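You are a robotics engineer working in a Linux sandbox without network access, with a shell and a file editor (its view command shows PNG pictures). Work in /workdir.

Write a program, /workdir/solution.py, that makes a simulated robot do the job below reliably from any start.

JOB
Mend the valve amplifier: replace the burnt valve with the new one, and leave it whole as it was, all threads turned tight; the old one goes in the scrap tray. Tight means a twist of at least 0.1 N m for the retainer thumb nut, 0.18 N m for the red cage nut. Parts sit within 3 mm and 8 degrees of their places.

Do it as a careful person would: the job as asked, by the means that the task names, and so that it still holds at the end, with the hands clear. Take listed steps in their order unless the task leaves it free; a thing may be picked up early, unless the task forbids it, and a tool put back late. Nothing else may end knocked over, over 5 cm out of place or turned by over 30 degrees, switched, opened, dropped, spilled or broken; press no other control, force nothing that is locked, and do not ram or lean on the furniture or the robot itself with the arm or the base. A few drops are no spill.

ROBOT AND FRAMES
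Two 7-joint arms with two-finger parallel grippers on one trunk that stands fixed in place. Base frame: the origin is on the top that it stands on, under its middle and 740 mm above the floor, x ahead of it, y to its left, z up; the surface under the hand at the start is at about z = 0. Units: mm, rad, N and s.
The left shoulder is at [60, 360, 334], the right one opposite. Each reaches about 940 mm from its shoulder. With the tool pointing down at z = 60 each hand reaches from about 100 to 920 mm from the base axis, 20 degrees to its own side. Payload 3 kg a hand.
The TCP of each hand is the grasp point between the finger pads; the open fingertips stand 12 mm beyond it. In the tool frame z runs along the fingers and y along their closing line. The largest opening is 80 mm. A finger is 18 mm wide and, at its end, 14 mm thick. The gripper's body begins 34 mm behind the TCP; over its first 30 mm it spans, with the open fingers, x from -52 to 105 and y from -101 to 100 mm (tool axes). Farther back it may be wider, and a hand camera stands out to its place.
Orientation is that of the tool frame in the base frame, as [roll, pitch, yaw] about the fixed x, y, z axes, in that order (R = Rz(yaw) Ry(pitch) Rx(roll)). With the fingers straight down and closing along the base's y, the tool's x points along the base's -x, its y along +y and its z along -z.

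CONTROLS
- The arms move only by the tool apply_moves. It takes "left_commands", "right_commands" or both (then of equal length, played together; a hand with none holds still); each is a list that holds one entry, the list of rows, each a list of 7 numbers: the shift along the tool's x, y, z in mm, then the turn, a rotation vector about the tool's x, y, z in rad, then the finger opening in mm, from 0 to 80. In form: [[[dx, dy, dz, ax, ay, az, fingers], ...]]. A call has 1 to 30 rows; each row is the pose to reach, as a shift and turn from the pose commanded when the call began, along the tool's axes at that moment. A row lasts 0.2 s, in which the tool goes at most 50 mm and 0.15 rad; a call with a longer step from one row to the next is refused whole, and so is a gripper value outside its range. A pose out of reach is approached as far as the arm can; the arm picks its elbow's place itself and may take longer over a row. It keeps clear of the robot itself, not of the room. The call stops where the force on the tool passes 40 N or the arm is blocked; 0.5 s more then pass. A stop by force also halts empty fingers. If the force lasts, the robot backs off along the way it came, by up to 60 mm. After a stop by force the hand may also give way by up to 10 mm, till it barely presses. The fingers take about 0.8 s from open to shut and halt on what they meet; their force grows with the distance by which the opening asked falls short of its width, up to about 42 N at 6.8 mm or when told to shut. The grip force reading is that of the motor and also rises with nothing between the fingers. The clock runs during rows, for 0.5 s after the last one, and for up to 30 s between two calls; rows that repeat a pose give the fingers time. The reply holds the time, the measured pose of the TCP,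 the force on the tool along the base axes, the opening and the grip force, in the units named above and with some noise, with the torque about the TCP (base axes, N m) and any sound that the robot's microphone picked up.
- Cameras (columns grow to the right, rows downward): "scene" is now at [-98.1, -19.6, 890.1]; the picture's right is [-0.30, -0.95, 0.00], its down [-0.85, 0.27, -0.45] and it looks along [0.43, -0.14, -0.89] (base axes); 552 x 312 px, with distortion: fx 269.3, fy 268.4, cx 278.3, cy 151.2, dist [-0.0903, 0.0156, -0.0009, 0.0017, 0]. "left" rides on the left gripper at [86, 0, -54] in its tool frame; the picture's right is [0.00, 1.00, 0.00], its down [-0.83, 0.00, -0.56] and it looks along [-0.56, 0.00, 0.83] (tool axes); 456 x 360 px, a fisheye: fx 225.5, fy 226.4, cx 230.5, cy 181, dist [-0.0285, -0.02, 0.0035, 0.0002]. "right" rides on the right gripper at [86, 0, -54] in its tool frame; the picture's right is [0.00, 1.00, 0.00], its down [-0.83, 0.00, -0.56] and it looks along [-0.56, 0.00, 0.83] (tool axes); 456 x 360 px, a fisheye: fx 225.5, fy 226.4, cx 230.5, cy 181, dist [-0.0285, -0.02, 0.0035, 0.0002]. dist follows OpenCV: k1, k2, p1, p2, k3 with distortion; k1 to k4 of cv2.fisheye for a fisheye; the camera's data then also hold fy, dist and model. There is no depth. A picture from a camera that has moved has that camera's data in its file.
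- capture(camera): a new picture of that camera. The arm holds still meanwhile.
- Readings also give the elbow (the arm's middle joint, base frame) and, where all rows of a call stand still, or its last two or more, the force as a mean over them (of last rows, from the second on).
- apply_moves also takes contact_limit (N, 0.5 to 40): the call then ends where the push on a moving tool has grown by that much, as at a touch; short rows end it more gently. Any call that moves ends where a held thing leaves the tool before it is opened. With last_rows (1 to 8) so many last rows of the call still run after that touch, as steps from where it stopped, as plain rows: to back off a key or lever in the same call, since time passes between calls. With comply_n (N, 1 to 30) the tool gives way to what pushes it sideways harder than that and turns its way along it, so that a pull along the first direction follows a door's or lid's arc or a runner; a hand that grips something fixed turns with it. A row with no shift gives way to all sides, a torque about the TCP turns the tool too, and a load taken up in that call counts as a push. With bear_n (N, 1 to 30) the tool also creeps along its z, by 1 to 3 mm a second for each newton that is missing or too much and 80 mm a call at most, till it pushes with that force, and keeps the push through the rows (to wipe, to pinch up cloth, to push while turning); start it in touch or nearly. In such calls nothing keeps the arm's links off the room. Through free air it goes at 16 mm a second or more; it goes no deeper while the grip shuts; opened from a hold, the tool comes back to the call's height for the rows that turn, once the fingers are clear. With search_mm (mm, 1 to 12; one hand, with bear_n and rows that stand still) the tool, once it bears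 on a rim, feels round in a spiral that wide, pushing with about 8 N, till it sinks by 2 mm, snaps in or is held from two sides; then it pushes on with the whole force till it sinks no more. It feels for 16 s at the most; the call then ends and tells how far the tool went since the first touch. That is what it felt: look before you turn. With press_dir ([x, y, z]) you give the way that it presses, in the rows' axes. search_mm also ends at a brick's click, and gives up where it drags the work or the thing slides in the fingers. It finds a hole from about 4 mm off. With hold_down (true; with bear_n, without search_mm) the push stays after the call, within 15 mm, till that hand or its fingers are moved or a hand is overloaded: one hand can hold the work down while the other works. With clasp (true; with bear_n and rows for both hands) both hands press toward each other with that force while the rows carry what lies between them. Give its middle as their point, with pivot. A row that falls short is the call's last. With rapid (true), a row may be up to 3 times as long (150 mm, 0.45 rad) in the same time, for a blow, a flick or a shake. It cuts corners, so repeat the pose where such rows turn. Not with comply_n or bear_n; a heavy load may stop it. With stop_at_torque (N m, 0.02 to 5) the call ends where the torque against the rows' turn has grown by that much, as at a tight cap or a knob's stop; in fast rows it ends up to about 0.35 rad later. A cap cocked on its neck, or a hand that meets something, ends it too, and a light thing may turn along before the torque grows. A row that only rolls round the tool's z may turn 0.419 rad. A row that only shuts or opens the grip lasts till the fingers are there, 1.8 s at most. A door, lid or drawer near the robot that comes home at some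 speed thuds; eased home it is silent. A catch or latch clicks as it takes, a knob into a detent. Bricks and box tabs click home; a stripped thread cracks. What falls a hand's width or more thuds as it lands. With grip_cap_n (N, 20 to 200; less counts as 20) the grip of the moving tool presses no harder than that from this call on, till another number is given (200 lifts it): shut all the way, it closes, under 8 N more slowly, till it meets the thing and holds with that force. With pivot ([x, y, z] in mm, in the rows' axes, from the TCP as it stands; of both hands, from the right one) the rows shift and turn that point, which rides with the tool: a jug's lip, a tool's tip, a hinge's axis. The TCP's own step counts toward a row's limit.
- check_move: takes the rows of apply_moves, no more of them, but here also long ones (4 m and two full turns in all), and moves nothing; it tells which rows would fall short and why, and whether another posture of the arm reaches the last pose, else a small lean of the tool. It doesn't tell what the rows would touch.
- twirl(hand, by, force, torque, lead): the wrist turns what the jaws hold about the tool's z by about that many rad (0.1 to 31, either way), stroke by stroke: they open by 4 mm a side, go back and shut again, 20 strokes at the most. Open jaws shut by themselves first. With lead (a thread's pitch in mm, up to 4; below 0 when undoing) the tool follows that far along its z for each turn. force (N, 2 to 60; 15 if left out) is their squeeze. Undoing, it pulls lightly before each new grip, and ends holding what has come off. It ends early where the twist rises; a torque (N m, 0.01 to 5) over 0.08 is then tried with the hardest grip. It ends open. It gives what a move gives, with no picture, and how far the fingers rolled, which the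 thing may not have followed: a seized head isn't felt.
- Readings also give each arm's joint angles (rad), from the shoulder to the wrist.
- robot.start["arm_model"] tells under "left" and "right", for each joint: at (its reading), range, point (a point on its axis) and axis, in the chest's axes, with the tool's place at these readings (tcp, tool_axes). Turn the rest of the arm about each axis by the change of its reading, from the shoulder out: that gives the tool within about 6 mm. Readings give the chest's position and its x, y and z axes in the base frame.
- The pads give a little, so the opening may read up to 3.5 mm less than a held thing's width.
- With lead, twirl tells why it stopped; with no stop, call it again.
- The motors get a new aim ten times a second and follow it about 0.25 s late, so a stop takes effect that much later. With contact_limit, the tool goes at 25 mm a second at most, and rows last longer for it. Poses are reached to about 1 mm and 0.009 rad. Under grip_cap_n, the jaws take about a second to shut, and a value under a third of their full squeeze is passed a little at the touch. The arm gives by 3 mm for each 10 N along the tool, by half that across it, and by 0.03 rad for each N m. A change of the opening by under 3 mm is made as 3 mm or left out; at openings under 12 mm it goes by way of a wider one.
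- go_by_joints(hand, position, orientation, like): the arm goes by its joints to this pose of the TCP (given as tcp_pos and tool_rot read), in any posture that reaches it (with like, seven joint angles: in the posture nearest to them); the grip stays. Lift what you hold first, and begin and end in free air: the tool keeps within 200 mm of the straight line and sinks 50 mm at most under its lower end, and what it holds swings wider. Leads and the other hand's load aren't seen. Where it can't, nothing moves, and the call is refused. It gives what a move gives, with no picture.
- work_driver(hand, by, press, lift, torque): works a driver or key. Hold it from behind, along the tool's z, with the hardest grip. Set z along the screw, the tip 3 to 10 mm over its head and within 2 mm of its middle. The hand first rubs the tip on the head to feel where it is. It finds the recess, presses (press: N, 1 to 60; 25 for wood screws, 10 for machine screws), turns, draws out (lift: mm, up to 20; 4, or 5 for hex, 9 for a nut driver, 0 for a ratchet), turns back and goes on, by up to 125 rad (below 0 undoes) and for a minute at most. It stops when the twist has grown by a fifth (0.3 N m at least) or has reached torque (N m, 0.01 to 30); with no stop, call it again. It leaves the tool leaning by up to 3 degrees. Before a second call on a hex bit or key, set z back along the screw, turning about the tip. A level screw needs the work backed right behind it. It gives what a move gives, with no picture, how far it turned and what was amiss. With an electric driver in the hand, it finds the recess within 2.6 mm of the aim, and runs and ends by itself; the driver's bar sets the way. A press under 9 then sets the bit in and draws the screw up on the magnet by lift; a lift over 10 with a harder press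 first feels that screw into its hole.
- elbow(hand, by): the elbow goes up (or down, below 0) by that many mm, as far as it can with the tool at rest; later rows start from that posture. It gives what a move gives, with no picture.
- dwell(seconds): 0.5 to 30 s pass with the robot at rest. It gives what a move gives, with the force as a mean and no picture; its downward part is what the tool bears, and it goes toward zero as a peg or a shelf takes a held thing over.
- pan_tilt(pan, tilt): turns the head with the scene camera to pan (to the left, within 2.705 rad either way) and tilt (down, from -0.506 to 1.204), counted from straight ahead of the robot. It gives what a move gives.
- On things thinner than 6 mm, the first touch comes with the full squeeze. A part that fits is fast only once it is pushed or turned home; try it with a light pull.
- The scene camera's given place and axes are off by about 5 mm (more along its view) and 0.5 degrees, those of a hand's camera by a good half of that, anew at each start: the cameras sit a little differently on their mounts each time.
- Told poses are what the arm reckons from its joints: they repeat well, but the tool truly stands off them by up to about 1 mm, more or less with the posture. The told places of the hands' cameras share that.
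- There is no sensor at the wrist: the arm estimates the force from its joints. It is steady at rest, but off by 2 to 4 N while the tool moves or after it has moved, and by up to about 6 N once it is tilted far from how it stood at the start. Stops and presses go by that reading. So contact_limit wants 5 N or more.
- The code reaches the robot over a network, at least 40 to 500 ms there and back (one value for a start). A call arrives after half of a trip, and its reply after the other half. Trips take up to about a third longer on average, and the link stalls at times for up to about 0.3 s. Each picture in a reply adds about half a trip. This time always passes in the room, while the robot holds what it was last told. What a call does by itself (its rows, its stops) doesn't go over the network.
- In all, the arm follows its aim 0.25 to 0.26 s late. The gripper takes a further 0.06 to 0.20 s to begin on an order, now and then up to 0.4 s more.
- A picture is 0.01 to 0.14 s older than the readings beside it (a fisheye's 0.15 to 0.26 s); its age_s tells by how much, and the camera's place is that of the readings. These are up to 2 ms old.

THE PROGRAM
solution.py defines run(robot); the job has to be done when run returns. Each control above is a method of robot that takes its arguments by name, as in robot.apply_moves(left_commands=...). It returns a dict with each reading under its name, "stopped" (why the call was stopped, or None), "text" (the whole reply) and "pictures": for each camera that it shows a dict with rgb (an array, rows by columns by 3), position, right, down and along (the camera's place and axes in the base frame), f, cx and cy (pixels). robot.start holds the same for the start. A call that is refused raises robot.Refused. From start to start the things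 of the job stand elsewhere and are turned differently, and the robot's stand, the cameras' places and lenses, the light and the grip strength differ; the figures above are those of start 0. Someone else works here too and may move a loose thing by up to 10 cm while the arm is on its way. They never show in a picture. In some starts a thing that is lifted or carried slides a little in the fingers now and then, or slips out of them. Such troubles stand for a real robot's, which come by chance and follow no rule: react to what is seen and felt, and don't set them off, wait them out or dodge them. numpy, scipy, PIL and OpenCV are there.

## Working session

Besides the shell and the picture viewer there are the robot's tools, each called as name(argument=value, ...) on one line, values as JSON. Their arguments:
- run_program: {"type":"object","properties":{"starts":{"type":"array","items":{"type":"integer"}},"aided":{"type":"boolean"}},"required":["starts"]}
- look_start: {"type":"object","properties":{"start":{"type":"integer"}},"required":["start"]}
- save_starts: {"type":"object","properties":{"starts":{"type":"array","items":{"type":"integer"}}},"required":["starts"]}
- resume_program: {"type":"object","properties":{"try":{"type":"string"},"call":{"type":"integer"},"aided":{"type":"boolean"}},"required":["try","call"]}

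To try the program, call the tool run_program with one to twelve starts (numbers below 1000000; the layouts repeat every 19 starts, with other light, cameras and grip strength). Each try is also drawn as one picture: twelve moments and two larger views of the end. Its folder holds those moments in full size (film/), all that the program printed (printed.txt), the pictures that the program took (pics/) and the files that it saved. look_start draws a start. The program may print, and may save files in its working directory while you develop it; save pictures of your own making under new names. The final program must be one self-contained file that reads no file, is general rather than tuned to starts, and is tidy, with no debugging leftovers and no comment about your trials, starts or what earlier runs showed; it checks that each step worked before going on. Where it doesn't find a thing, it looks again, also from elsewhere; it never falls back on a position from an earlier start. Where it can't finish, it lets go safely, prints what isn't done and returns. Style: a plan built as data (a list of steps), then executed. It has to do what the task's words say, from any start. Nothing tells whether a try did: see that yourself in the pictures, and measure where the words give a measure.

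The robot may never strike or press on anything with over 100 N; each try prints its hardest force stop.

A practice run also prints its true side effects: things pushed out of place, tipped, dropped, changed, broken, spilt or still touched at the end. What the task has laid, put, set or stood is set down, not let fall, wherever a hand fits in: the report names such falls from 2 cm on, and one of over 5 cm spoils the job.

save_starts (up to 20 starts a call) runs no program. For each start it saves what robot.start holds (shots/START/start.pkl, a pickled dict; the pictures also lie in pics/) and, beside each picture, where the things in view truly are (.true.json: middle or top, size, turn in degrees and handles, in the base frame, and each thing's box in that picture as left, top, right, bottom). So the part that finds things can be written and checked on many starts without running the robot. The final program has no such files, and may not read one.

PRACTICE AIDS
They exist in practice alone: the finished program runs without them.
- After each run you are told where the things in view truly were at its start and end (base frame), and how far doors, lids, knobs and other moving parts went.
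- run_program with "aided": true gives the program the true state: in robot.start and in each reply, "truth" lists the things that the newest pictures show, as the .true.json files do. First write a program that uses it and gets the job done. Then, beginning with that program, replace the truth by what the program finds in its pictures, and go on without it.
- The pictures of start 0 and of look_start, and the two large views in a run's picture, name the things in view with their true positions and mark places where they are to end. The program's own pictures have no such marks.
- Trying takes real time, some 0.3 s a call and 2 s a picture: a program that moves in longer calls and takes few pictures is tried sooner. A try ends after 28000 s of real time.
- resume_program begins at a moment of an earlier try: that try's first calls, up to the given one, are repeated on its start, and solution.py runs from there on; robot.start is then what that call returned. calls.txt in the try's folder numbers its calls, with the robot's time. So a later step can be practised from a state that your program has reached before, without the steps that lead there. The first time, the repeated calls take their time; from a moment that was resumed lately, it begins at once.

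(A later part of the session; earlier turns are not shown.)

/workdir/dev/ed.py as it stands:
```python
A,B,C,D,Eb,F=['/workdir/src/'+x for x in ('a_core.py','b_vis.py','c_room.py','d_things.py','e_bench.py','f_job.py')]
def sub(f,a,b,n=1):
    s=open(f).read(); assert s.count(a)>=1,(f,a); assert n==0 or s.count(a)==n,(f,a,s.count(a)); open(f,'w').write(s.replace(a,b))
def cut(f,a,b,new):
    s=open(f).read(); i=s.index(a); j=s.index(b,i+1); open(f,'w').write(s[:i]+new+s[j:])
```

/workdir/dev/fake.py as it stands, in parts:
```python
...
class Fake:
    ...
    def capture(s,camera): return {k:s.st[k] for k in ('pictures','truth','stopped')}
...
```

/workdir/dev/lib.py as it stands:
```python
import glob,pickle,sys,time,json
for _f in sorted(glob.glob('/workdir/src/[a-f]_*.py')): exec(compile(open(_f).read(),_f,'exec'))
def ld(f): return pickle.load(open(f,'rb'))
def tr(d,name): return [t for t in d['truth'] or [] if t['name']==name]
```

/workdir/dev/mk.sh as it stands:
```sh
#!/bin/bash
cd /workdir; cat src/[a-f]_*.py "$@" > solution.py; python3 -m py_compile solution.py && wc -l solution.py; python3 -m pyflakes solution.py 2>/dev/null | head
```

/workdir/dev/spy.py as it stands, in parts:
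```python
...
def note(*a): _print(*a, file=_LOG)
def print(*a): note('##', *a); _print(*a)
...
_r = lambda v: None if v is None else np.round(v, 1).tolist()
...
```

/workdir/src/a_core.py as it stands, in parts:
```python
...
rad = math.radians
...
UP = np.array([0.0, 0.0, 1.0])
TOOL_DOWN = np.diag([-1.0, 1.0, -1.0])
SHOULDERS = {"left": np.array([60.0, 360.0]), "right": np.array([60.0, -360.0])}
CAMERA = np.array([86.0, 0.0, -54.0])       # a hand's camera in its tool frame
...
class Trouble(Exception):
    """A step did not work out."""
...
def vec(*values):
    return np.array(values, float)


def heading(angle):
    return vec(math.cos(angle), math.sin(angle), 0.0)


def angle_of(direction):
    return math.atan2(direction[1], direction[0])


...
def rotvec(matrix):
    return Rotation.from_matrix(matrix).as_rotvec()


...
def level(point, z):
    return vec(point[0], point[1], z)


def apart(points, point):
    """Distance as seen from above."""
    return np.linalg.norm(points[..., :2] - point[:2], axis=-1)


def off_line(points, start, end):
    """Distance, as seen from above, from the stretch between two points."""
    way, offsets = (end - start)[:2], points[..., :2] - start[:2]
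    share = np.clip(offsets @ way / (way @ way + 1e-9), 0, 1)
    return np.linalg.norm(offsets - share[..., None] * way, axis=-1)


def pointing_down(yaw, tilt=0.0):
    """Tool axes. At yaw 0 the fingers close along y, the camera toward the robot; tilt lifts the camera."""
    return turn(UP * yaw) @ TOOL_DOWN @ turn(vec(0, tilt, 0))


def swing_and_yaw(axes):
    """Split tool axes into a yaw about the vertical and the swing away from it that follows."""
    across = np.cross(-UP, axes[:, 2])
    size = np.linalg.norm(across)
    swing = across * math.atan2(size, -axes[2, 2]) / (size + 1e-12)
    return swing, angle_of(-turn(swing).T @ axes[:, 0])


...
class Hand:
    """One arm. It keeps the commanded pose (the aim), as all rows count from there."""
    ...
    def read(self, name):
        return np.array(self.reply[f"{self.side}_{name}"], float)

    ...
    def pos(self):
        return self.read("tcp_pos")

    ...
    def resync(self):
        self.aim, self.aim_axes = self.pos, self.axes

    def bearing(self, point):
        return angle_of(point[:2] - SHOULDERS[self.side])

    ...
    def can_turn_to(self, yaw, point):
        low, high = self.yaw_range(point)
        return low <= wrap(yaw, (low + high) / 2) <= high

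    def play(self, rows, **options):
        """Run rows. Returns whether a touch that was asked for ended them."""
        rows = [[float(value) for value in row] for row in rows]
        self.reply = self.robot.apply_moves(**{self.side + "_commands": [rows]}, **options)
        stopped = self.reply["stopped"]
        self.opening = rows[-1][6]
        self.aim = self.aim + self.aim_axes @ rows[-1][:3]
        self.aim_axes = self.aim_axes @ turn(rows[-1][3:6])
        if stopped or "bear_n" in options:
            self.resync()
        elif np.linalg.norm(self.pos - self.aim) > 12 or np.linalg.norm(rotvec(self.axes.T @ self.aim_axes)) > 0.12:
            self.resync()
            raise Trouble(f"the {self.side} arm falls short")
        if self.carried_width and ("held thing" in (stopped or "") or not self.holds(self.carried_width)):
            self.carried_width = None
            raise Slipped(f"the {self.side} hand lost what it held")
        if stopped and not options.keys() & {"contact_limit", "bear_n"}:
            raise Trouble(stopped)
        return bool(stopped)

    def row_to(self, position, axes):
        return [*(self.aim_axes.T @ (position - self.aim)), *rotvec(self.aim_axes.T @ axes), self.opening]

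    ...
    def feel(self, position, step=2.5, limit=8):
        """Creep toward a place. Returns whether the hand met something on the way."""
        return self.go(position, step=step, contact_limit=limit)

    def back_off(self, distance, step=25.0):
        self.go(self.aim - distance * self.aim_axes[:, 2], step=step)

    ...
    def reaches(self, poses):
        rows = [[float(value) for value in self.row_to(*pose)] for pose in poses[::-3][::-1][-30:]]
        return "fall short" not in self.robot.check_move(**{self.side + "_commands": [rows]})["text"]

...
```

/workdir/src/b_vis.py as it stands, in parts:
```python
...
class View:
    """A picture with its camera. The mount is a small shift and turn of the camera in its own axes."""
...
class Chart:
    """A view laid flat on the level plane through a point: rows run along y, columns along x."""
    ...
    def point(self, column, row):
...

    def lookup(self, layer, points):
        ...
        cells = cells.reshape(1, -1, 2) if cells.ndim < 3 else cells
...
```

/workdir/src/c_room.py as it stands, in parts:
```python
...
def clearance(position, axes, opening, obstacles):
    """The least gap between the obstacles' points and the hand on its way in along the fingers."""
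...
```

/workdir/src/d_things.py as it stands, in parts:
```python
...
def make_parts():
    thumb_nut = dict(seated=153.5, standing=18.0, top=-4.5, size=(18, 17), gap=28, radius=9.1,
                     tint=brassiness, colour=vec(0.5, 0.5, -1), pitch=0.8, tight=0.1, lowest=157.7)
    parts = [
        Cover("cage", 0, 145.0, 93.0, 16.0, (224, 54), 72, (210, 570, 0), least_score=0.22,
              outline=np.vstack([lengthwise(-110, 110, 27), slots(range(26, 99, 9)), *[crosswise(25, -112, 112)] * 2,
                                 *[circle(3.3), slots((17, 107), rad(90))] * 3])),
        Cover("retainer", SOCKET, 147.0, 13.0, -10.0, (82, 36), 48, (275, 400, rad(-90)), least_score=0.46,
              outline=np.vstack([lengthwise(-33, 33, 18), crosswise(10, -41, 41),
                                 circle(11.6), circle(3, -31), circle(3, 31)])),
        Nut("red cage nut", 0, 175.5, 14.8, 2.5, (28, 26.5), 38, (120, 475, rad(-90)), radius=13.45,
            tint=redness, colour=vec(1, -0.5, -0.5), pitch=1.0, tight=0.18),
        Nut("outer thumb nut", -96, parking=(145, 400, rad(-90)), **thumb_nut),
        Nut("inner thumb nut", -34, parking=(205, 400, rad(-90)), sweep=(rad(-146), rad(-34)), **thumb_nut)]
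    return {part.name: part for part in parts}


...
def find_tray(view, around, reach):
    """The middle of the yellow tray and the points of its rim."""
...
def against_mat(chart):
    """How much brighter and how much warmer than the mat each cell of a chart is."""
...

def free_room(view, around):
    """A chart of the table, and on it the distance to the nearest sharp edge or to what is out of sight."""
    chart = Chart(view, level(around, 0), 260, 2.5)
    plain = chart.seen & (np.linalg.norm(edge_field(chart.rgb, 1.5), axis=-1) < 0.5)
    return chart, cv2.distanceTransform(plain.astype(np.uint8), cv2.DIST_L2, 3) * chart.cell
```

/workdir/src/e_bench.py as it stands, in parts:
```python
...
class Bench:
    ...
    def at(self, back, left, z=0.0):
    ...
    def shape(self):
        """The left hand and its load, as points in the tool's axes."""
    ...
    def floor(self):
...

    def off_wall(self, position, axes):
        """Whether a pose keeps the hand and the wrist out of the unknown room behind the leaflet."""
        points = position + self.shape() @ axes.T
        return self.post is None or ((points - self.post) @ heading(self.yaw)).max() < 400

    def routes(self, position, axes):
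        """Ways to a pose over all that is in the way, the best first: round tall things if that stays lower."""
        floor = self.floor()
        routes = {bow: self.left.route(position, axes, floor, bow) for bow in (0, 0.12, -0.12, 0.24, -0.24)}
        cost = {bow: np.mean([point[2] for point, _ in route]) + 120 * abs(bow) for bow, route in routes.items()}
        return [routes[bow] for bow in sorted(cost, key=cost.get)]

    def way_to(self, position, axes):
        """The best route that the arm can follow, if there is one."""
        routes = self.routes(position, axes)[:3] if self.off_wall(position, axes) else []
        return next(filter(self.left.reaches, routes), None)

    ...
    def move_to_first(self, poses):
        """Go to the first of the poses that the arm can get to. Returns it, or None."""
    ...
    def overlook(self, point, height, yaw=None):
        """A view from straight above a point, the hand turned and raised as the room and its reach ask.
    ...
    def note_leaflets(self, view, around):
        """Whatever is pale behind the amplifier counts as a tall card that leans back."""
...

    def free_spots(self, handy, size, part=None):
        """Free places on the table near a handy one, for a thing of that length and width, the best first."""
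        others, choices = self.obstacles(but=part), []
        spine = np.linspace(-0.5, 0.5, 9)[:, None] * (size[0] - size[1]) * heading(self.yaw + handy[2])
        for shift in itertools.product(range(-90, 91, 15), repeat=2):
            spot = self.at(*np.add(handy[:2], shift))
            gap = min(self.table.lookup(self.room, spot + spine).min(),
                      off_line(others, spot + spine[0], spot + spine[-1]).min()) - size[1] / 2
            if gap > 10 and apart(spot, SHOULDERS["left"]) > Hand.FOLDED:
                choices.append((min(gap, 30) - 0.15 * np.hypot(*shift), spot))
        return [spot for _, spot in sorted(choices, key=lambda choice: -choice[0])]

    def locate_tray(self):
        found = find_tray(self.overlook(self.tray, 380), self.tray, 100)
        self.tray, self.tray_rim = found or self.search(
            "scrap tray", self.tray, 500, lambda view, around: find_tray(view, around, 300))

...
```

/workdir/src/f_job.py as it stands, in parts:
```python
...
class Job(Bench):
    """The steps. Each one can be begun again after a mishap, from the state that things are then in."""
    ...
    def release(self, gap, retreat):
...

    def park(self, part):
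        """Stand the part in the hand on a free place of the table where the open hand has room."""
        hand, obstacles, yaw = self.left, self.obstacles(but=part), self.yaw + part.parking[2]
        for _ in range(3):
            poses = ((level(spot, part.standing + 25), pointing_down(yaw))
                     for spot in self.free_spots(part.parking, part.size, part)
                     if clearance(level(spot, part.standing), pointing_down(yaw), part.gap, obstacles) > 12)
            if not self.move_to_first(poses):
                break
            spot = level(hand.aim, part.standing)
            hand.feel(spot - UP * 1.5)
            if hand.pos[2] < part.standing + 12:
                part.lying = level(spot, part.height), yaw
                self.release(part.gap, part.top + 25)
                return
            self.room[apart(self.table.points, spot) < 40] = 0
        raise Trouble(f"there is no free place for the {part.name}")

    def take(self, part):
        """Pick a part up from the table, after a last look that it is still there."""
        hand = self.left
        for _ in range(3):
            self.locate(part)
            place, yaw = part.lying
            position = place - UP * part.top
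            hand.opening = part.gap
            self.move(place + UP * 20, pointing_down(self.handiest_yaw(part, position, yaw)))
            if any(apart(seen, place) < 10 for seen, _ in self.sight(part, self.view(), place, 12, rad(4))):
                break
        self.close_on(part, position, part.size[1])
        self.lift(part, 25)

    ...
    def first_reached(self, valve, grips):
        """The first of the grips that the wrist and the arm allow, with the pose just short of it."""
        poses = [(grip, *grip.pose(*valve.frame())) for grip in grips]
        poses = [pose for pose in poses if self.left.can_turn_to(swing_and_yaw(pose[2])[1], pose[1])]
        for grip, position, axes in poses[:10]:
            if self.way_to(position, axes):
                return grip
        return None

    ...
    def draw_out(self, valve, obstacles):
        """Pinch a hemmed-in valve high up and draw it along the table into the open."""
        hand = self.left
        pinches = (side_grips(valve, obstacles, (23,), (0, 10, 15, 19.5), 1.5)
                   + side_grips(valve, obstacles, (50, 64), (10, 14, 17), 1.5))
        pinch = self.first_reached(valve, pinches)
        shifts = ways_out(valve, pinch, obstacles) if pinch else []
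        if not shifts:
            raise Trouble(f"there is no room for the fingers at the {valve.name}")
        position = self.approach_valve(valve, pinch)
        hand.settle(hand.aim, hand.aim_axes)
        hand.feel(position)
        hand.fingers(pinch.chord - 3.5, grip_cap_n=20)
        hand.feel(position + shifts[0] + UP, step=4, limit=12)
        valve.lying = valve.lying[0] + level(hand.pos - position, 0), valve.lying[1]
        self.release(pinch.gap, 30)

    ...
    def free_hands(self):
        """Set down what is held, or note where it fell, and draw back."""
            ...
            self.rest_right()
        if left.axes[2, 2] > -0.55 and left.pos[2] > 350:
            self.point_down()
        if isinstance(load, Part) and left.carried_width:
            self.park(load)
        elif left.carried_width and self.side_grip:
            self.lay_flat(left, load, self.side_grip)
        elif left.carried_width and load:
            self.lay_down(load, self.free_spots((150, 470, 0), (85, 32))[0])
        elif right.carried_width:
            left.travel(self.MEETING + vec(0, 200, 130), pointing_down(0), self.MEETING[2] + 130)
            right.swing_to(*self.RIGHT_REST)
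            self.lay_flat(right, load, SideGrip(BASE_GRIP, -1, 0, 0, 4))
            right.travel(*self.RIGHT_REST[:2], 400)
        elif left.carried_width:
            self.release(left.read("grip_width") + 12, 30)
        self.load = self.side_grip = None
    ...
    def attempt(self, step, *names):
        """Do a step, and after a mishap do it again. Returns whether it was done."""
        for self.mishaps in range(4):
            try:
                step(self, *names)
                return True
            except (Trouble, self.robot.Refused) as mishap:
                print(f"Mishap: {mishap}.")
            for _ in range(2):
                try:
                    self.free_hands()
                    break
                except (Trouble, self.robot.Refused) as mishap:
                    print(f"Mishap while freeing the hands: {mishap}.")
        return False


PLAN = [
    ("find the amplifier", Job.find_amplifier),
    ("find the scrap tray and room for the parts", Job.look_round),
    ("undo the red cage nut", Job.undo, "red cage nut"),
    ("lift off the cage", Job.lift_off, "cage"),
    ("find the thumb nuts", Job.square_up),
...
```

View /workdir/dev/o.png

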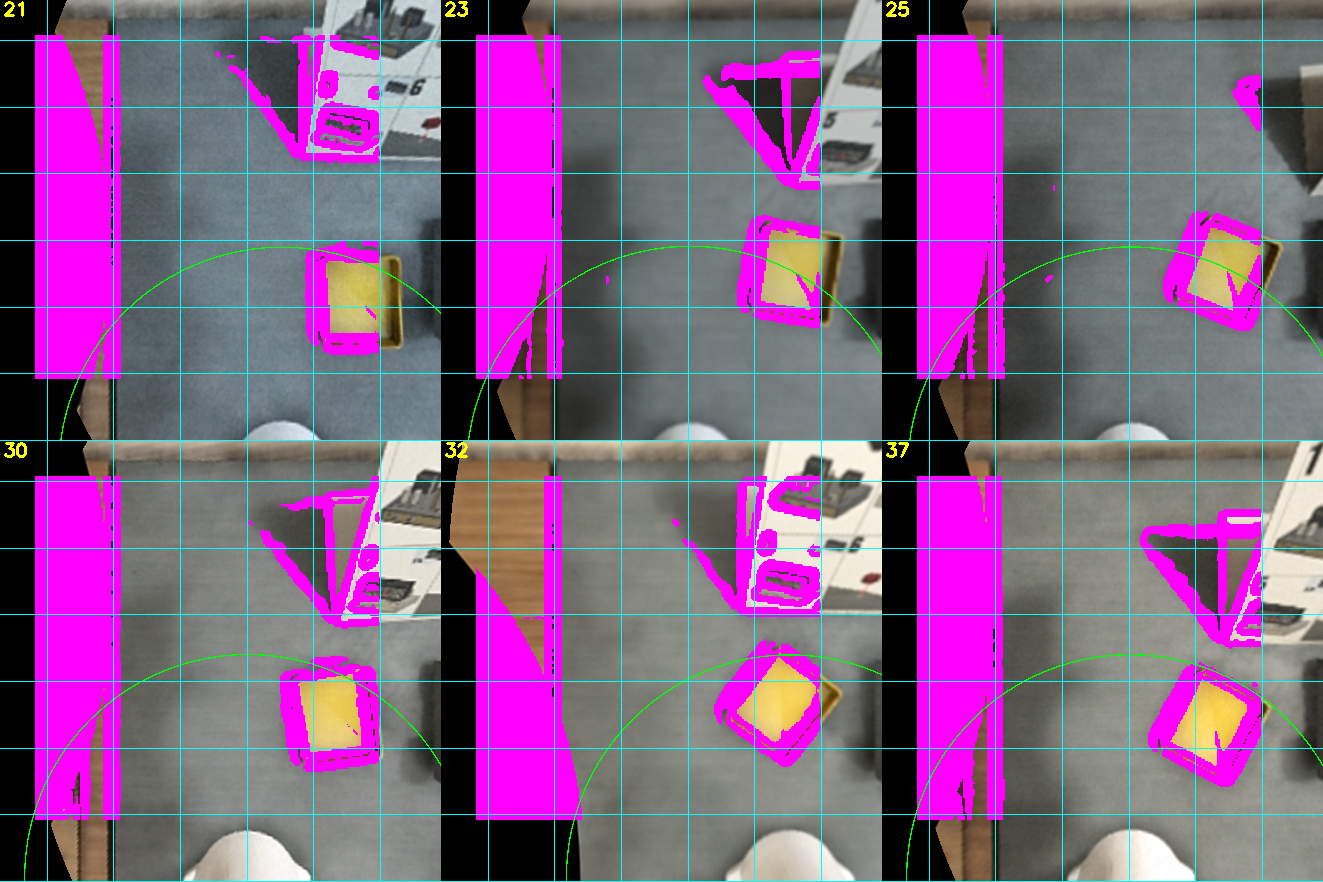

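```bash
cd /workdir; python3 - <<'E'
exec(open('/workdir/dev/ed.py').read())
cut(D,"def free_room(","    return chart, cv2.distanceTransform",'''def free_room(view, around):
    """A chart of the table, and on it the distance to the nearest place that is not bare mat, lit or shaded."""
    chart = Chart(view, level(around, 0), 260, 2.5)
    bright, warm = against_mat(chart)
    plain = chart.seen & (-1.1 < bright) & (bright < 0.45) & (np.abs(warm) < 0.2)
''')
sub(D,"(210, 570, 0)","(235, 555, 0)")
sub(D,"(275, 400, rad(-90))","(265, 400, rad(-90))")
sub(D,"(120, 475, rad(-90))","(130, 475, rad(-90))")
sub(D,"(205, 400, rad(-90))","(200, 400, rad(-90))")
cut(Eb,"    def off_wall(","    def routes(",'''    def roomy(self, position, axes):
        """Whether a pose keeps the wrist off the shoulder and the hand out of the unknown room behind the leaflet."""
        points, wrist = position + self.shape() @ axes.T, position - 280 * axes[:, 2]
        return (np.linalg.norm(wrist - SHOULDERS["left"]) > Hand.FOLDED - 10
                and (self.post is None or ((points - self.post) @ heading(self.yaw)).max() < 400))

''')
sub(Eb,"self.off_wall(","self.roomy(",0)
sub(A,'{"left": np.array([60.0, 360.0]), "right": np.array([60.0, -360.0])}','{"left": np.array([60.0, 360.0, 334.0]), "right": np.array([60.0, -360.0, 334.0])}')
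sub(A,"angle_of(point[:2] - SHOULDERS[self.side])","angle_of(point - SHOULDERS[self.side])")
cut(Eb,"    def free_spots(","    def locate_tray(",'''    def free_spots(self, handy, size, part=None):
        """Free places on the table near a handy one for a thing of that size, with its yaw, the best first."""
        others, choices = self.obstacles(but=part), []
        for quarters, *shift in itertools.product((0, 1, 2), *[range(-90, 91, 15)] * 2):
            spot, yaw = self.at(*np.add(handy[:2], shift)), self.yaw + handy[2] + rad(90) * quarters
            spine = spot + np.linspace(-0.5, 0.5, 9)[:, None] * (size[0] - size[1]) * heading(yaw)
            gap = min(self.table.lookup(self.room, spine).min(), off_line(others, spine[0], spine[-1]).min())
            if gap > size[1] / 2 + 8:
                choices.append((min(gap - size[1] / 2, 25) - 0.2 * np.hypot(*shift) - 8 * quarters, spot, yaw))
        return [choice[1:] for choice in sorted(choices, key=lambda choice: -choice[0])]

''')
cut(F,"    def park(self, part):","    def take(self, part):",'''    def parking_poses(self, part):
        """Poses just over free places of the table at which the open hand has room."""
        obstacles, spots = self.obstacles(but=part), self.free_spots(part.parking, part.size, part)
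        for least, (spot, yaw) in itertools.product((12, 4), spots):
            position, axes = level(spot, part.standing), pointing_down(yaw)
            if (self.left.can_turn_to(yaw, spot) and self.roomy(position, axes)
                    and clearance(position, axes, part.gap, obstacles) > least):
                yield position + UP * 25, axes

    def park(self, part):
        """Stand the part in the hand on the table."""
        hand = self.left
        for _ in range(3):
            if not self.move_to_first(self.parking_poses(part)):
                break
            spot = level(hand.aim, part.standing)
            hand.feel(spot - UP * 1.5)
            if hand.pos[2] < part.standing + 12:
                part.lying = level(spot, part.height), hand.yaw
                self.release(part.gap, part.top + 25)
                return
            self.room[apart(self.table.points, spot) < 40] = 0
        raise Trouble(f"there is no free place for the {part.name}")

''')
sub(F,"self.free_spots((150, 470, 0), (85, 32))[0])","self.free_spots((150, 470, 0), (85, 32))[0][0])")
sub(A,'''        if stopped or "bear_n" in options:
            self.resync()
        elif np.linalg.norm(self.pos - self.aim) > 12 or np.linalg.norm(rotvec(self.axes.T @ self.aim_axes)) > 0.12:
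            self.resync()
            raise Trouble(f"the {self.side} arm falls short")
''','''        miss = max(np.linalg.norm(self.pos - self.aim), 100 * np.linalg.norm(rotvec(self.axes.T @ self.aim_axes)))
        if stopped or "bear_n" in options or miss > 6:
            self.resync()
''')
sub(A,'''            raise Trouble(stopped)
''','''            raise Trouble(stopped)
        if not stopped and miss > (6 if "out of reach" in self.reply["text"] else 25) and "bear_n" not in options:
            raise Trouble(f"the {self.side} arm falls short")
''')
E
cat > dev/t25.py <<'E'
exec(open('dev/lib.py').read())
sys.path.insert(0,'dev'); from fake import Fake
for run in sorted(glob.glob('runs/01[78]_*')):
    fs=[f for f in sorted(glob.glob(f'{run}/c00*.pkl')) if ld(f)['where']=='look_round.overlook']
    if len(fs)<2: continue
    J=Job(Fake(0)); d=ld(fs[-1]); J.post,J.yaw=d['post'],d['yaw']
    for f,side in zip(fs,(J.at(110,-250),J.at(140,370))):
        v=View(ld(f)['pic'],d['mount']); J.note_leaflets(v,side)
    J.table,J.room=free_room(v,J.at(150,460)); t=find_tray(v,J.at(30,260),150)
    if t: J.tray,J.tray_rim=t
    out=[]; t0=time.time()
    for n in ('red cage nut','cage','outer thumb nut','inner thumb nut','retainer'):
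        p=J.parts[n]; J.load=p; J.left.opening=0
        pose=next(J.parking_poses(p),None)
        if pose is None: out.append(None); continue
        yaw=swing_and_yaw(pose[1])[1]; p.lying=level(pose[0],p.height),yaw
        out.append((*np.round(pose[0]-J.post)[:2].astype(int).tolist(),round(math.degrees(yaw))))
    print(run[5:],bool(t),out,round(time.time()-t0,1))
E
python3 dev/t25.py
```

```text
017_start21 True [(130, 475, -90), (235, 540, 0), (145, 385, -90), (200, 385, -90), (265, 445, 90)] 1.0
017_start23 True [(126, 476, -90), (231, 542, 0), (142, 386, -90), (197, 387, -90), (262, 387, -90)] 0.8
017_start25 True [(125, 476, -89), (229, 543, 1), (141, 387, -89), (196, 387, -89), (261, 388, -89)] 0.9
017_start26 True [(130, 475, -90), (235, 540, 0), (145, 385, -90), (200, 385, -90), (265, 385, -90)] 0.8
017_start27 True [(129, 475, -90), (234, 540, 0), (144, 385, -90), (199, 385, -90), (264, 385, -90)] 0.8
017_start28 True [(132, 474, -90), (238, 539, 0), (147, 384, -90), (202, 384, -90), (267, 384, -90)] 0.9
017_start29 True [(128, 476, -90), (233, 541, 0), (143, 386, -90), (198, 386, -90), (263, 386, -90)] 0.9
017_start30 True [(128, 475, -90), (233, 541, 0), (144, 385, -90), (199, 386, -90), (264, 386, -90)] 0.8
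017_start31 True [(126, 476, -90), (231, 542, 0), (142, 386, -90), (197, 387, -90), (262, 387, -90)] 0.8
017_start34 True [(129, 475, -90), (234, 540, 0), (144, 385, -90), (199, 385, -90), (264, 386, -90)] 0.9
017_start37 True [(127, 476, -90), (231, 542, 0), (142, 386, -90), (197, 386, -90), (262, 387, -90)] 0.9
018_start20 True [(129, 475, -90), (234, 540, 0), (144, 385, -90), (199, 385, -90), (264, 385, -90)] 0.8
018_start21 True [(130, 475, -90), (235, 540, 0), (145, 385, -90), (200, 385, -90), (265, 445, 90)] 1.0
018_start22 True [(126, 476, -90), (231, 542, 0), (142, 386, -90), (197, 387, -90), (262, 387, -90)] 0.8
018_start23 True [(127, 476, -90), (231, 542, 0), (142, 386, -90), (197, 386, -90), (262, 387, -90)] 0.8
018_start24 True [(130, 475, -90), (235, 540, 0), (145, 385, -90), (200, 385, -90), (265, 385, -90)] 0.9
018_start25 True [(127, 476, -90), (231, 542, 0), (142, 386, -90), (197, 386, -90), (262, 387, -90)] 0.9
018_start26 True [(128, 476, -90), (232, 541, 0), (143, 386, -90), (198, 386, -90), (263, 386, -90)] 0.8
018_start27 True [(128, 476, -90), (233, 541, 0), (143, 386, -90), (198, 386, -90), (263, 386, -90)] 0.8
018_start30 True [(130, 475, -90), (235, 540, 0), (145, 385, -90), (200, 385, -90), (265, 385, -90)] 0.9
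018_start32 True [(130, 475, -90), (235, 540, 0), (145, 385, -90), (185, 385, 0), (265, 445, 90)] 1.3
018_start34 True [(129, 475, -90), (234, 540, 0), (144, 385, -90), (199, 385, -90), (264, 385, -90)] 0.9
018_start37 True [(129, 475, -90), (234, 540, 0), (144, 385, -90), (199, 385, -90), (264, 385, -90)] 0.9
```

```bash
cd /workdir; python3 - <<'E'
exec(open('/workdir/dev/ed.py').read())
sub(F,"poses = [pose for pose in poses if self.left.can_turn_to(swing_and_yaw(pose[2])[1], pose[1])]",
 "poses = [(grip, position, axes) for grip, position, axes in poses\n                 if self.left.can_turn_to(swing_and_yaw(axes)[1], position) and self.roomy(position, axes)]")
sub(F,'''        hand.feel(position + shifts[0] + UP, step=4, limit=12)
''','''        shift = next((shift for shift in shifts[:8] if hand.reaches([(position + shift, hand.aim_axes)])), shifts[0])
        hand.feel(position + shift + UP, step=4, limit=12)
''')
sub(F,'''                    print(f"Mishap while freeing the hands: {mishap}.")
        return False''','''                    print(f"Mishap while freeing the hands: {mishap}.")
            else:
                break
        return False''')
E
cat > dev/x4.py <<'E'
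import random
_ALL=[]
def _truth_now(self):
    r=self.robot.capture(camera='left'); return r.get('truth') or []
def drops(self):
    rng=random.Random(int(self.post[0]*1000+self.post[1]*77))
    hand=self.left
    for name,tname in (('retainer','valve retainer'),('outer thumb nut','retainer thumb nut'),('inner thumb nut','retainer thumb nut'),('red cage nut','red cage nut')):
        part=self.parts[name]
        for k in range(3):
            try:
                self.take(part)
                goal=self.at(0,part.seat,part.seated); axes=pointing_down(self.yaw-rad(90))
                route=self.routes(level(goal,max(goal[2]+22,self.floor()(goal,axes))),axes)[0]
                n=rng.randint(4,len(route)-3)
                rows=[hand.row_to(*p) for p in route[:n+2]][:30]
                for r in rows[-3:]: r[6]=part.size[1]+14
                hand.carried_width=None; hand.play(rows); self.load=None
                fell=hand.pos; hand.back_off(30)
                others=[o.lying[0] for o in self.parts.values() if o is not part and o.lying]
                part.lying=None
                self.overlook(fell,380); T=[t for t in _truth_now(self) if t['name']==tname and all(apart(vec(*t['centre']),o)>6 for o in others)]
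                if not T: note('DROP',name,'from',_r(fell-self.post),'unseen'); break
                t=T[0]; c=vec(*t['centre'])
                note('DROP',name,'from',_r(route[n-1][0]-self.post),'to',_r(c-self.post),'tilt',t['tilt'],'yaw',t['yaw'])
                part.lying=level(c,c[2]+part.height/2),rad(t['yaw'])
                if t['tilt']<5 and c[2]<9.5 and apart(c,self.tray)>90: continue
                self.overlook(c,c[2]+130); self.overlook(c+vec(-60,0,0),c[2]+170); self.overlook(c+vec(0,70,0),c[2]+170)
                break
            except Trouble as e:
                note('DROP failed',name,e); self.free_hands(); break
PLAN[8:-1]=[('drops',drops)]
E
dev/mk.sh dev/spy.py dev/x4.py
```

```text
1643 solution.py
```

run_program(starts=[20,21,23,24,26,32], aided=true)

```text
start 20: the program ran to its end; ended at 624 s after 376 calls; force stops 1, the hardest at 40 N; side effects: none; picture: runs/019_start20/film.png
truly, at the start (base frame, mm): valve cage middle [254.0, 112.0, 107.0], turned -90.0 degrees; new valve middle [226.0, -117.0, 15.0], turned 110.0 degrees; red cage nut middle [254.0, 112.0, 170.0], turned -90.0 degrees; burnt valve middle [254.0, 47.0, 96.0], turned -90.0 degrees; scrap top [265.0, 389.0, 4.0], turned -87.0 degrees; leaflet middle [517.0, 113.0, 133.0], turned -94.0 degrees
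truly, at the end (base frame, mm): valve retainer middle [391.0, 285.0, 5.0], turned -102.0 degrees; valve cage middle [487.0, 650.0, 55.0], turned 2.0 degrees; new valve middle [226.0, -117.0, 15.0], turned 110.0 degrees; red cage nut middle [383.0, 588.0, 9.0], turned -146.0 degrees; burnt valve middle [253.0, 47.0, 96.0], turned -90.0 degrees; scrap top [265.0, 389.0, 4.0], turned -87.0 degrees; scrap tray middle [265.0, 389.0, 15.0], turned -87.0 degrees; black coil middle [306.0, -725.0, 15.0], turned -90.0 degrees; cream coil middle [364.0, -725.0, 15.0], turned -90.0 degrees; pole piece board middle [286.0, -725.0, 9.0], turned -90.0 degrees; leaflet middle [570.0, -510.0, 133.0], turned -90.0 degrees
truly, parts that move: valve amplifier tone knob turns from 0 (shut) to 300 (open) degrees: 0 at the start, 0 to 0 on the way, 0 at the end; valve amplifier volume knob turns from 0 (shut) to 300 (open) degrees: 0 at the start, 0 to 0 on the way, 0 at the end
The amplifier is mended.

start 21: the program ran to its end; ended at 651 s after 402 calls; force stops 2, the hardest at 40 N; side effects: none; picture: runs/019_start21/film.png
truly, at the start (base frame, mm): valve cage middle [304.0, 12.0, 107.0], turned -90.0 degrees; new valve middle [345.0, -251.0, 15.0], turned -83.0 degrees; red cage nut middle [304.0, 12.0, 170.0], turned -90.0 degrees; burnt valve middle [304.0, -53.0, 96.0], turned -90.0 degrees; scrap top [317.0, 248.0, 4.0], turned -89.0 degrees; leaflet middle [618.0, 119.0, 133.0], turned -91.0 degrees; red bar magnet middle [421.0, -333.0, 13.0], turned -90.0 degrees; blue bar magnet middle [421.0, -437.0, 13.0], turned -90.0 degrees; brass base plate middle [348.0, -385.0, 31.0], turned -90.0 degrees
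truly, at the end (base frame, mm): valve retainer middle [390.0, 320.0, 5.0], turned -10.0 degrees; valve cage middle [536.0, 550.0, 55.0], turned 1.0 degrees; new valve middle [345.0, -251.0, 15.0], turned -83.0 degrees; retainer thumb nut middle [395.0, 276.0, 7.0], turned -74.0 degrees; red cage nut middle [431.0, 487.0, 9.0], turned -138.0 degrees; burnt valve middle [302.0, -53.0, 96.0], turned -91.0 degrees; scrap top [314.0, 247.0, 4.0], turned -88.0 degrees; scrap tray middle [314.0, 247.0, 15.0], turned -88.0 degrees; pickup cover middle [248.0, -385.0, 25.0], turned -90.0 degrees; blue bar magnet middle [421.0, -437.0, 13.0], turned -90.0 degrees; brass base plate middle [348.0, -385.0, 31.0], turned -90.0 degrees; leaflet middle [620.0, -610.0, 133.0], turned -90.0 degrees; black coil middle [356.0, -825.0, 15.0], turned -90.0 degrees
truly, parts that move: valve amplifier tone knob turns from 0 (shut) to 300 (open) degrees: 0 at the start, 0 to 0 on the way, 0 at the end; valve amplifier volume knob turns from 0 (shut) to 300 (open) degrees: 0 at the start, 0 to 0 on the way, 0 at the end
Mishap: stopped in row 1 (left hand): the force on the tool passed its limit at 40 N (the readings are from after the stop); the commanded pose is now the measured one.
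The amplifier is mended.

start 23: the program ran to its end; ended at 711 s after 392 calls; force stops 0; side effects: none; picture: runs/019_start23/film.png
truly, at the start (base frame, mm): valve cage middle [304.0, -38.0, 107.0], turned -90.0 degrees; new valve middle [212.0, -113.0, 15.0], turned -80.0 degrees; red cage nut middle [304.0, -38.0, 170.0], turned -90.0 degrees; burnt valve middle [304.0, -103.0, 96.0], turned -90.0 degrees; scrap top [359.0, 206.0, 4.0], turned -100.0 degrees; leaflet middle [590.0, 3.0, 133.0], turned -87.0 degrees; red bar magnet middle [421.0, -383.0, 13.0], turned -90.0 degrees; scrap tray middle [359.0, 206.0, 15.0], turned -100.0 degrees; valve amplifier middle [349.0, -40.0, 87.0], turned -90.0 degrees; blue bar magnet middle [421.0, -487.0, 13.0], turned -90.0 degrees; brass base plate middle [348.0, -435.0, 31.0], turned -90.0 degrees; valve holding block middle [316.0, -245.0, 11.0], turned -90.0 degrees; cover board middle [331.0, -435.0, 8.0], turned -90.0 degrees; leaflet middle [620.0, -660.0, 133.0], turned -90.0 degrees
truly, at the end (base frame, mm): valve retainer middle [373.0, 226.0, 24.0], turned -91.0 degrees; valve cage middle [553.0, 502.0, 55.0], turned 0.0 degrees; new valve middle [212.0, -113.0, 15.0], turned -80.0 degrees; retainer thumb nut middle [344.0, 37.0, 59.0], turned 28.0 degrees; red cage nut middle [369.0, 184.0, 15.0], turned 72.0 degrees; burnt valve middle [303.0, -103.0, 96.0], turned -90.0 degrees; scrap top [359.0, 206.0, 4.0], turned -100.0 degrees; scrap tray middle [359.0, 206.0, 15.0], turned -100.0 degrees; leaflet middle [590.0, 3.0, 133.0], turned -87.0 degrees; valve amplifier middle [348.0, -40.0, 87.0], turned -90.0 degrees; valve amplifier volume knob middle [253.0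, 22.0, 32.0], turned to 0.0 degrees (shut 0.0, open 300.0); pickup cover middle [248.0, -435.0, 25.0], turned -90.0 degrees; brass base plate middle [348.0, -435.0, 31.0], turned -90.0 degrees; blue bar magnet middle [421.0, -487.0, 13.0], turned -90.0 degrees; cover board middle [331.0, -435.0, 8.0], turned -90.0 degrees; valve amplifier tone knob middle [253.0, -35.0, 32.0], turned to 0.0 degrees (shut 0.0, open 300.0)
truly, parts that move: valve amplifier tone knob turns from 0 (shut) to 300 (open) degrees: 0 at the start, 0 to 0 on the way, 0 at the end; valve amplifier volume knob turns from 0 (shut) to 300 (open) degrees: 0 at the start, 0 to 0 on the way, 0 at the end
The amplifier is mended.

start 24: the program ran to its end; ended at 538 s after 347 calls; force stops 2, the hardest at 40 N; side effects: none; picture: runs/019_start24/film.png
truly, at the start (base frame, mm): valve cage middle [254.0, 12.0, 107.0], turned -90.0 degrees; new valve middle [230.0, -249.0, 15.0], turned 90.0 degrees; red cage nut middle [254.0, 12.0, 170.0], turned -90.0 degrees; burnt valve middle [254.0, -53.0, 96.0], turned -90.0 degrees; scrap top [309.0, 267.0, 4.0], turned -55.0 degrees; leaflet middle [515.0, -13.0, 133.0], turned -90.0 degrees; valve amplifier middle [299.0, 10.0, 87.0], turned -90.0 degrees; scrap tray middle [309.0, 267.0, 15.0], turned -55.0 degrees; red bar magnet middle [371.0, -333.0, 13.0], turned -90.0 degrees; valve amplifier volume knob middle [203.0, 72.0, 32.0], turned to 0.0 degrees (shut 0.0, open 300.0)
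truly, at the end (base frame, mm): valve retainer middle [309.0, 42.0, 57.0], turned -65.0 degrees; valve cage middle [489.0, 552.0, 55.0], turned 1.0 degrees; new valve middle [230.0, -249.0, 15.0], turned 90.0 degrees; retainer thumb nut middle [347.0, 168.0, 7.0], turned -69.0 degrees; retainer thumb nut middle [385.0, 163.0, 8.0], turned -136.0 degrees; red cage nut middle [384.0, 488.0, 9.0], turned -128.0 degrees; burnt valve middle [254.0, -53.0, 96.0], turned -90.0 degrees; scrap top [309.0, 267.0, 4.0], turned -55.0 degrees; control plate middle [246.0, 685.0, 16.0], turned 0.0 degrees; scrap tray middle [309.0, 267.0, 15.0], turned -55.0 degrees; leaflet middle [570.0, -610.0, 133.0], turned -90.0 degrees; blue bar magnet middle [371.0, -437.0, 13.0], turned -90.0 degrees; brass base plate middle [298.0, -385.0, 31.0], turned -90.0 degrees; pickup cover middle [198.0, -385.0, 25.0], turned -90.0 degrees; black coil middle [306.0, -825.0, 15.0], turned -90.0 degrees; cover board middle [281.0, -385.0, 8.0], turned -90.0 degrees
truly, parts that move: valve amplifier volume knob turns from 0 (shut) to 300 (open) degrees: 0 at the start, 0 to 0 on the way, 0 at the end; valve amplifier tone knob turns from 0 (shut) to 300 (open) degrees: 0 at the start, 0 to 0 on the way, 0 at the end
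The amplifier is mended.

start 26: the program ran to its end; ended at 783 s after 441 calls; force stops 1, the hardest at 43 N; side effects: none; picture: runs/019_start26/film.png
truly, at the start (base frame, mm): valve cage middle [254.0, -38.0, 107.0], turned -90.0 degrees; new valve middle [414.0, -234.0, 15.0], turned 7.0 degrees; red cage nut middle [254.0, -38.0, 170.0], turned -90.0 degrees; scrap top [232.0, 230.0, 4.0], turned -91.0 degrees; leaflet middle [561.0, 2.0, 133.0], turned -93.0 degrees; red bar magnet middle [371.0, -383.0, 13.0], turned -90.0 degrees; blue bar magnet middle [371.0, -487.0, 13.0], turned -90.0 degrees; brass base plate middle [298.0, -435.0, 31.0], turned -90.0 degrees; valve holding block middle [353.0, -245.0, 11.0], turned -99.0 degrees; cover board middle [281.0, -435.0, 8.0], turned -90.0 degrees; valve amplifier middle [299.0, -40.0, 87.0], turned -90.0 degrees
truly, at the end (base frame, mm): valve retainer middle [289.0, 62.0, 60.0], turned -89.0 degrees; valve cage middle [485.0, 498.0, 55.0], turned 2.0 degrees; new valve middle [414.0, -234.0, 15.0], turned 7.0 degrees; red cage nut middle [383.0, 437.0, 9.0], turned -129.0 degrees; burnt valve middle [253.0, -103.0, 96.0], turned -90.0 degrees; scrap top [232.0, 230.0, 4.0], turned -91.0 degrees; control plate middle [246.0, 635.0, 16.0], turned 0.0 degrees; blue bar magnet middle [371.0, -487.0, 13.0], turned -90.0 degrees; scrap tray middle [232.0, 230.0, 15.0], turned -91.0 degrees; leaflet middle [570.0, -660.0, 133.0], turned -90.0 degrees; brass base plate middle [298.0, -435.0, 31.0], turned -90.0 degrees; pickup cover middle [198.0, -435.0, 25.0], turned -90.0 degrees; cover board middle [281.0, -435.0, 8.0], turned -90.0 degrees; red bar magnet middle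 [371.0, -383.0, 13.0], turned -90.0 degrees
truly, parts that move: valve amplifier tone knob turns from 0 (shut) to 300 (open) degrees: 0 at the start, 0 to 0 on the way, 0 at the end; valve amplifier volume knob turns from 0 (shut) to 300 (open) degrees: 0 at the start, 0 to 0 on the way, 0 at the end
The amplifier is mended.

start 32: the program ran to its end; ended at 770 s after 408 calls; force stops 3, the hardest at 40 N; side effects: none; picture: runs/019_start32/film.png
truly, at the start (base frame, mm): valve cage middle [254.0, 112.0, 107.0], turned -90.0 degrees; new valve middle [143.0, 58.0, 15.0], turned -84.0 degrees; red cage nut middle [254.0, 112.0, 170.0], turned -90.0 degrees; burnt valve middle [254.0, 47.0, 96.0], turned -90.0 degrees; scrap top [323.0, 374.0, 4.0], turned -128.0 degrees; leaflet middle [552.0, 223.0, 133.0], turned -91.0 degrees; scrap tray middle [323.0, 374.0, 15.0], turned -128.0 degrees; valve amplifier middle [298.0, 110.0, 87.0], turned -90.0 degrees
truly, at the end (base frame, mm): valve retainer middle [424.0, 328.0, 5.0], turned 118.0 degrees; valve cage middle [491.0, 644.0, 55.0], turned 3.0 degrees; new valve middle [143.0, 58.0, 15.0], turned -84.0 degrees; retainer thumb nut middle [299.0, 123.0, 59.0], turned -67.0 degrees; red cage nut middle [385.0, 587.0, 9.0], turned 79.0 degrees; burnt valve middle [253.0, 47.0, 96.0], turned -90.0 degrees; scrap top [322.0, 375.0, 4.0], turned -127.0 degrees; scrap tray middle [322.0, 375.0, 15.0], turned -127.0 degrees; control plate middle [246.0, 785.0, 16.0], turned 0.0 degrees; black coil middle [306.0, -725.0, 15.0], turned -90.0 degrees; cream coil middle [364.0, -725.0, 15.0], turned -90.0 degrees; pole piece board middle [286.0, -725.0, 9.0], turned -90.0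 degrees; leaflet middle [570.0, -510.0, 133.0], turned -90.0 degrees
truly, parts that move: valve amplifier tone knob turns from 0 (shut) to 300 (open) degrees: 0 at the start, 0 to 0 on the way, 0 at the end; valve amplifier volume knob turns from 0 (shut) to 300 (open) degrees: 0 at the start, 0 to 0 on the way, 0 at the end
The amplifier is mended.
```

```bash
cd /workdir; for d in runs/019_*; do grep "^DROP" $d/log.txt | sed -e "s/^DROP/${d:14}/; s/ thumb nut//; s/\.[0-9]//g; s/, / /g" | cut -c1-130; done; grep -h "force on the tool passed" runs/019_*/log.txt | grep -v "^ \|^#\|^DROP" | cut -c1-200
```

```text
20 retainer from [267 384 109] to [269 382 5] tilt 0 yaw -96
20 retainer from [142 173 249] to [137 172 5] tilt 0 yaw -102
20 failed retainer stopped in row 14 (left hand): the force on the tool passed its limit at 40 N (the readings are from after the 
20 outer from [139 228 205] to [134 208 10] tilt 90 yaw 163
20 inner from [112 112 192] unseen
20 failed red cage nut the fingers meet something on their way to the red cage nut
21 retainer from [85 290 62] to [85 307 5] tilt 0 yaw -10
21 failed retainer stopped in row 9 (left hand): the force on the tool passed its limit at 40 N (the readings are from after the s
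21 outer from [62 110 148] to [94 199 8] tilt 90 yaw -89
21 inner from [202 384 141] to [202 383 7] tilt 0 yaw -67
21 inner from [74 239 67] to [90 263 7] tilt 0 yaw -74
21 failed red cage nut the fingers meet something on their way to the red cage nut
23 retainer from [62 260 62] to [69 263 24] tilt 21 yaw -91
23 outer from [20 -28 210] to [17 -38 59] tilt 0 yaw 69
23 inner from [10 61 185] to [40 74 59] tilt 0 yaw 28
23 red cage nut from [72 272 63] to [65 221 15] tilt 166 yaw 72
24 retainer from [18 30 205] to [54 29 57] tilt 180 yaw -65
24 outer from [-0 -95 189] unseen
24 inner from [93 158 162] to [92 155 7] tilt 0 yaw -69
24 failed inner stopped in row 17 (left hand): the force on the tool passed its limit at 40 N (the readings are from after the sto
24 failed red cage nut stopped in row 11 (left hand): the force on the tool passed its limit at 40 N (the readings are from after 
26 retainer from [238 365 61] to [241 368 5] tilt 0 yaw -89
26 retainer from [32 94 180] to [34 100 60] tilt 10 yaw -89
26 outer from [137 350 66] to [139 362 7] tilt 0 yaw 67
26 outer from [66 121 158] to [118 172 8] tilt 90 yaw 42
26 inner from [76 127 148] to [77 132 7] tilt 0 yaw -68
26 failed inner the inner thumb nut is not seen well enough
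26 failed red cage nut the fingers meet something on their way to the red cage nut
32 retainer from [158 236 192] to [169 215 5] tilt 0 yaw 118
32 failed retainer stopped in row 30 (left hand): the force on the tool passed its limit at 40 N (the readings are from after the 
32 outer from [134 184 149] to [122 135 7] tilt 0 yaw 128
32 failed outer stopped in row 24 (left hand): the force on the tool passed its limit at 40 N (the readings are from after the sto
32 inner from [134 185 119] to [136 185 7] tilt 0 yaw 4
32 inner from [43 11 210] to [44 10 59] tilt 0 yaw -67
32 failed red cage nut the fingers meet something on their way to the red cage nut
305 t523 drops.take.move L [390.7, 286.2, 56.9] yaw -101 tilt 0 F [-3.6, 1.2, -1.2] Tz 0.35 w 47.5 0.1  STOP stopped in row 14 (left hand): the force on the tool passed its limit at 40 N (the readings
273 t483 lift_off.park.release.fingers L [569.8, 458.3, 13.0] yaw 90 tilt 0 F [-1.0, 0.6, 0.6] Tz 0.08 w 42.4 0.1  STOP stopped in row 1 (left hand): the force on the tool passed its limit at 40 N (th
299 t517 drops.take.move L [392.0, 320.3, 42.5] yaw -10 tilt 0 F [0.6, 1.1, 3.1] Tz 0.37 w 47.4 0.1  STOP stopped in row 9 (left hand): the force on the tool passed its limit at 40 N (the readings are
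337 t523 drops.take.move L [347.5, 168.1, 65.1] yaw -69 tilt 0 F [2.0, 2.8, 1.7] Tz 0.05 w 27.8 0.1  STOP stopped in row 17 (left hand): the force on the tool passed its limit at 40 N (the readings ar
344 t532 drops.take.move L [387.0, 492.9, 47.8] yaw -89 tilt 5 F [-2.3, 1.5, 3.8] Tz 0.02 w 36.8 0.0  STOP stopped in row 11 (left hand): the force on the tool passed its limit at 40 N (the readings a
437 t775 drops.take.close_on.feel L [385.7, 441.5, 45.9] yaw -89 tilt 5 F [-1.0, -0.8, 7.5] Tz 0.1 w 38.1 0.0 {'contact_limit': 8} STOP stopped in row 3 (left hand): the force on the tool passed its l
295 t593 drops.take.move L [425.8, 328.8, 56.3] yaw -62 tilt 0 F [1.0, 0.7, 1.5] Tz -0.3 w 47.3 0.1  STOP stopped in row 30 (left hand): the force on the tool passed its limit at 40 N (the readings ar
324 t646 drops.take.move L [380.8, 249.0, 89.1] yaw 158 tilt 1 F [-0.1, -0.9, 2.3] Tz -0.16 w 24.6 0.1  STOP stopped in row 24 (left hand): the force on the tool passed its limit at 40 N (the readings
365 t703 drops.take.close_on.feel L [391.2, 297.9, 17.7] yaw 4 tilt 0 F [0.0, 1.4, 0.7] Tz -0.04 w 28.0 0.1 {'contact_limit': 8} STOP stopped in row 5 (left hand): the force on the tool passed its lim
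```

```bash
cd /workdir; cat > dev/t26.py <<'E'
exec(open('dev/lib.py').read())
from PIL import Image
ims=[]
for run in sorted(glob.glob('runs/019_*')):
    L=open(run+'/log.txt').read().splitlines()
    for i,l in enumerate(L):
        if l.startswith('DROP') and ' to [' in l:
            pics=[]
            for m in L[i+1:]:
                if m.startswith('DROP') or 'take' in m: break
                if ' PIC ' in m: pics.append(int(m.split()[0]))
            if len(pics)<3: continue
            rel=vec(*eval(l.split(' to ')[1].split(' tilt')[0])); row=[]
            for n in pics[:3]:
                d=ld(f'{run}/c{n:04d}.pkl'); c=d['post']+rel; v=View(d['pic'],d['mount'])
                R=60 if 'retainer' in l else 30
                row.append(cv2.resize(Chart(v,c,R,R/70).rgb,(140,140)).astype(np.uint8))
            im=np.ascontiguousarray(np.hstack(row)); cv2.putText(im,run[-2:]+' '+l.split()[1]+' z%d t%s'%(rel[2],l.split('tilt ')[1].split()[0])+' c%d'%pics[0],(2,11),0,0.42,(0,255,255),1); ims.append(im)
while len(ims)%3: ims.append(ims[0]*0)
Image.fromarray(np.vstack([np.hstack(ims[i:i+3]) for i in range(0,len(ims),3)])).save('dev/o.png')
E
python3 dev/t26.py
```

```text
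(no output)
```

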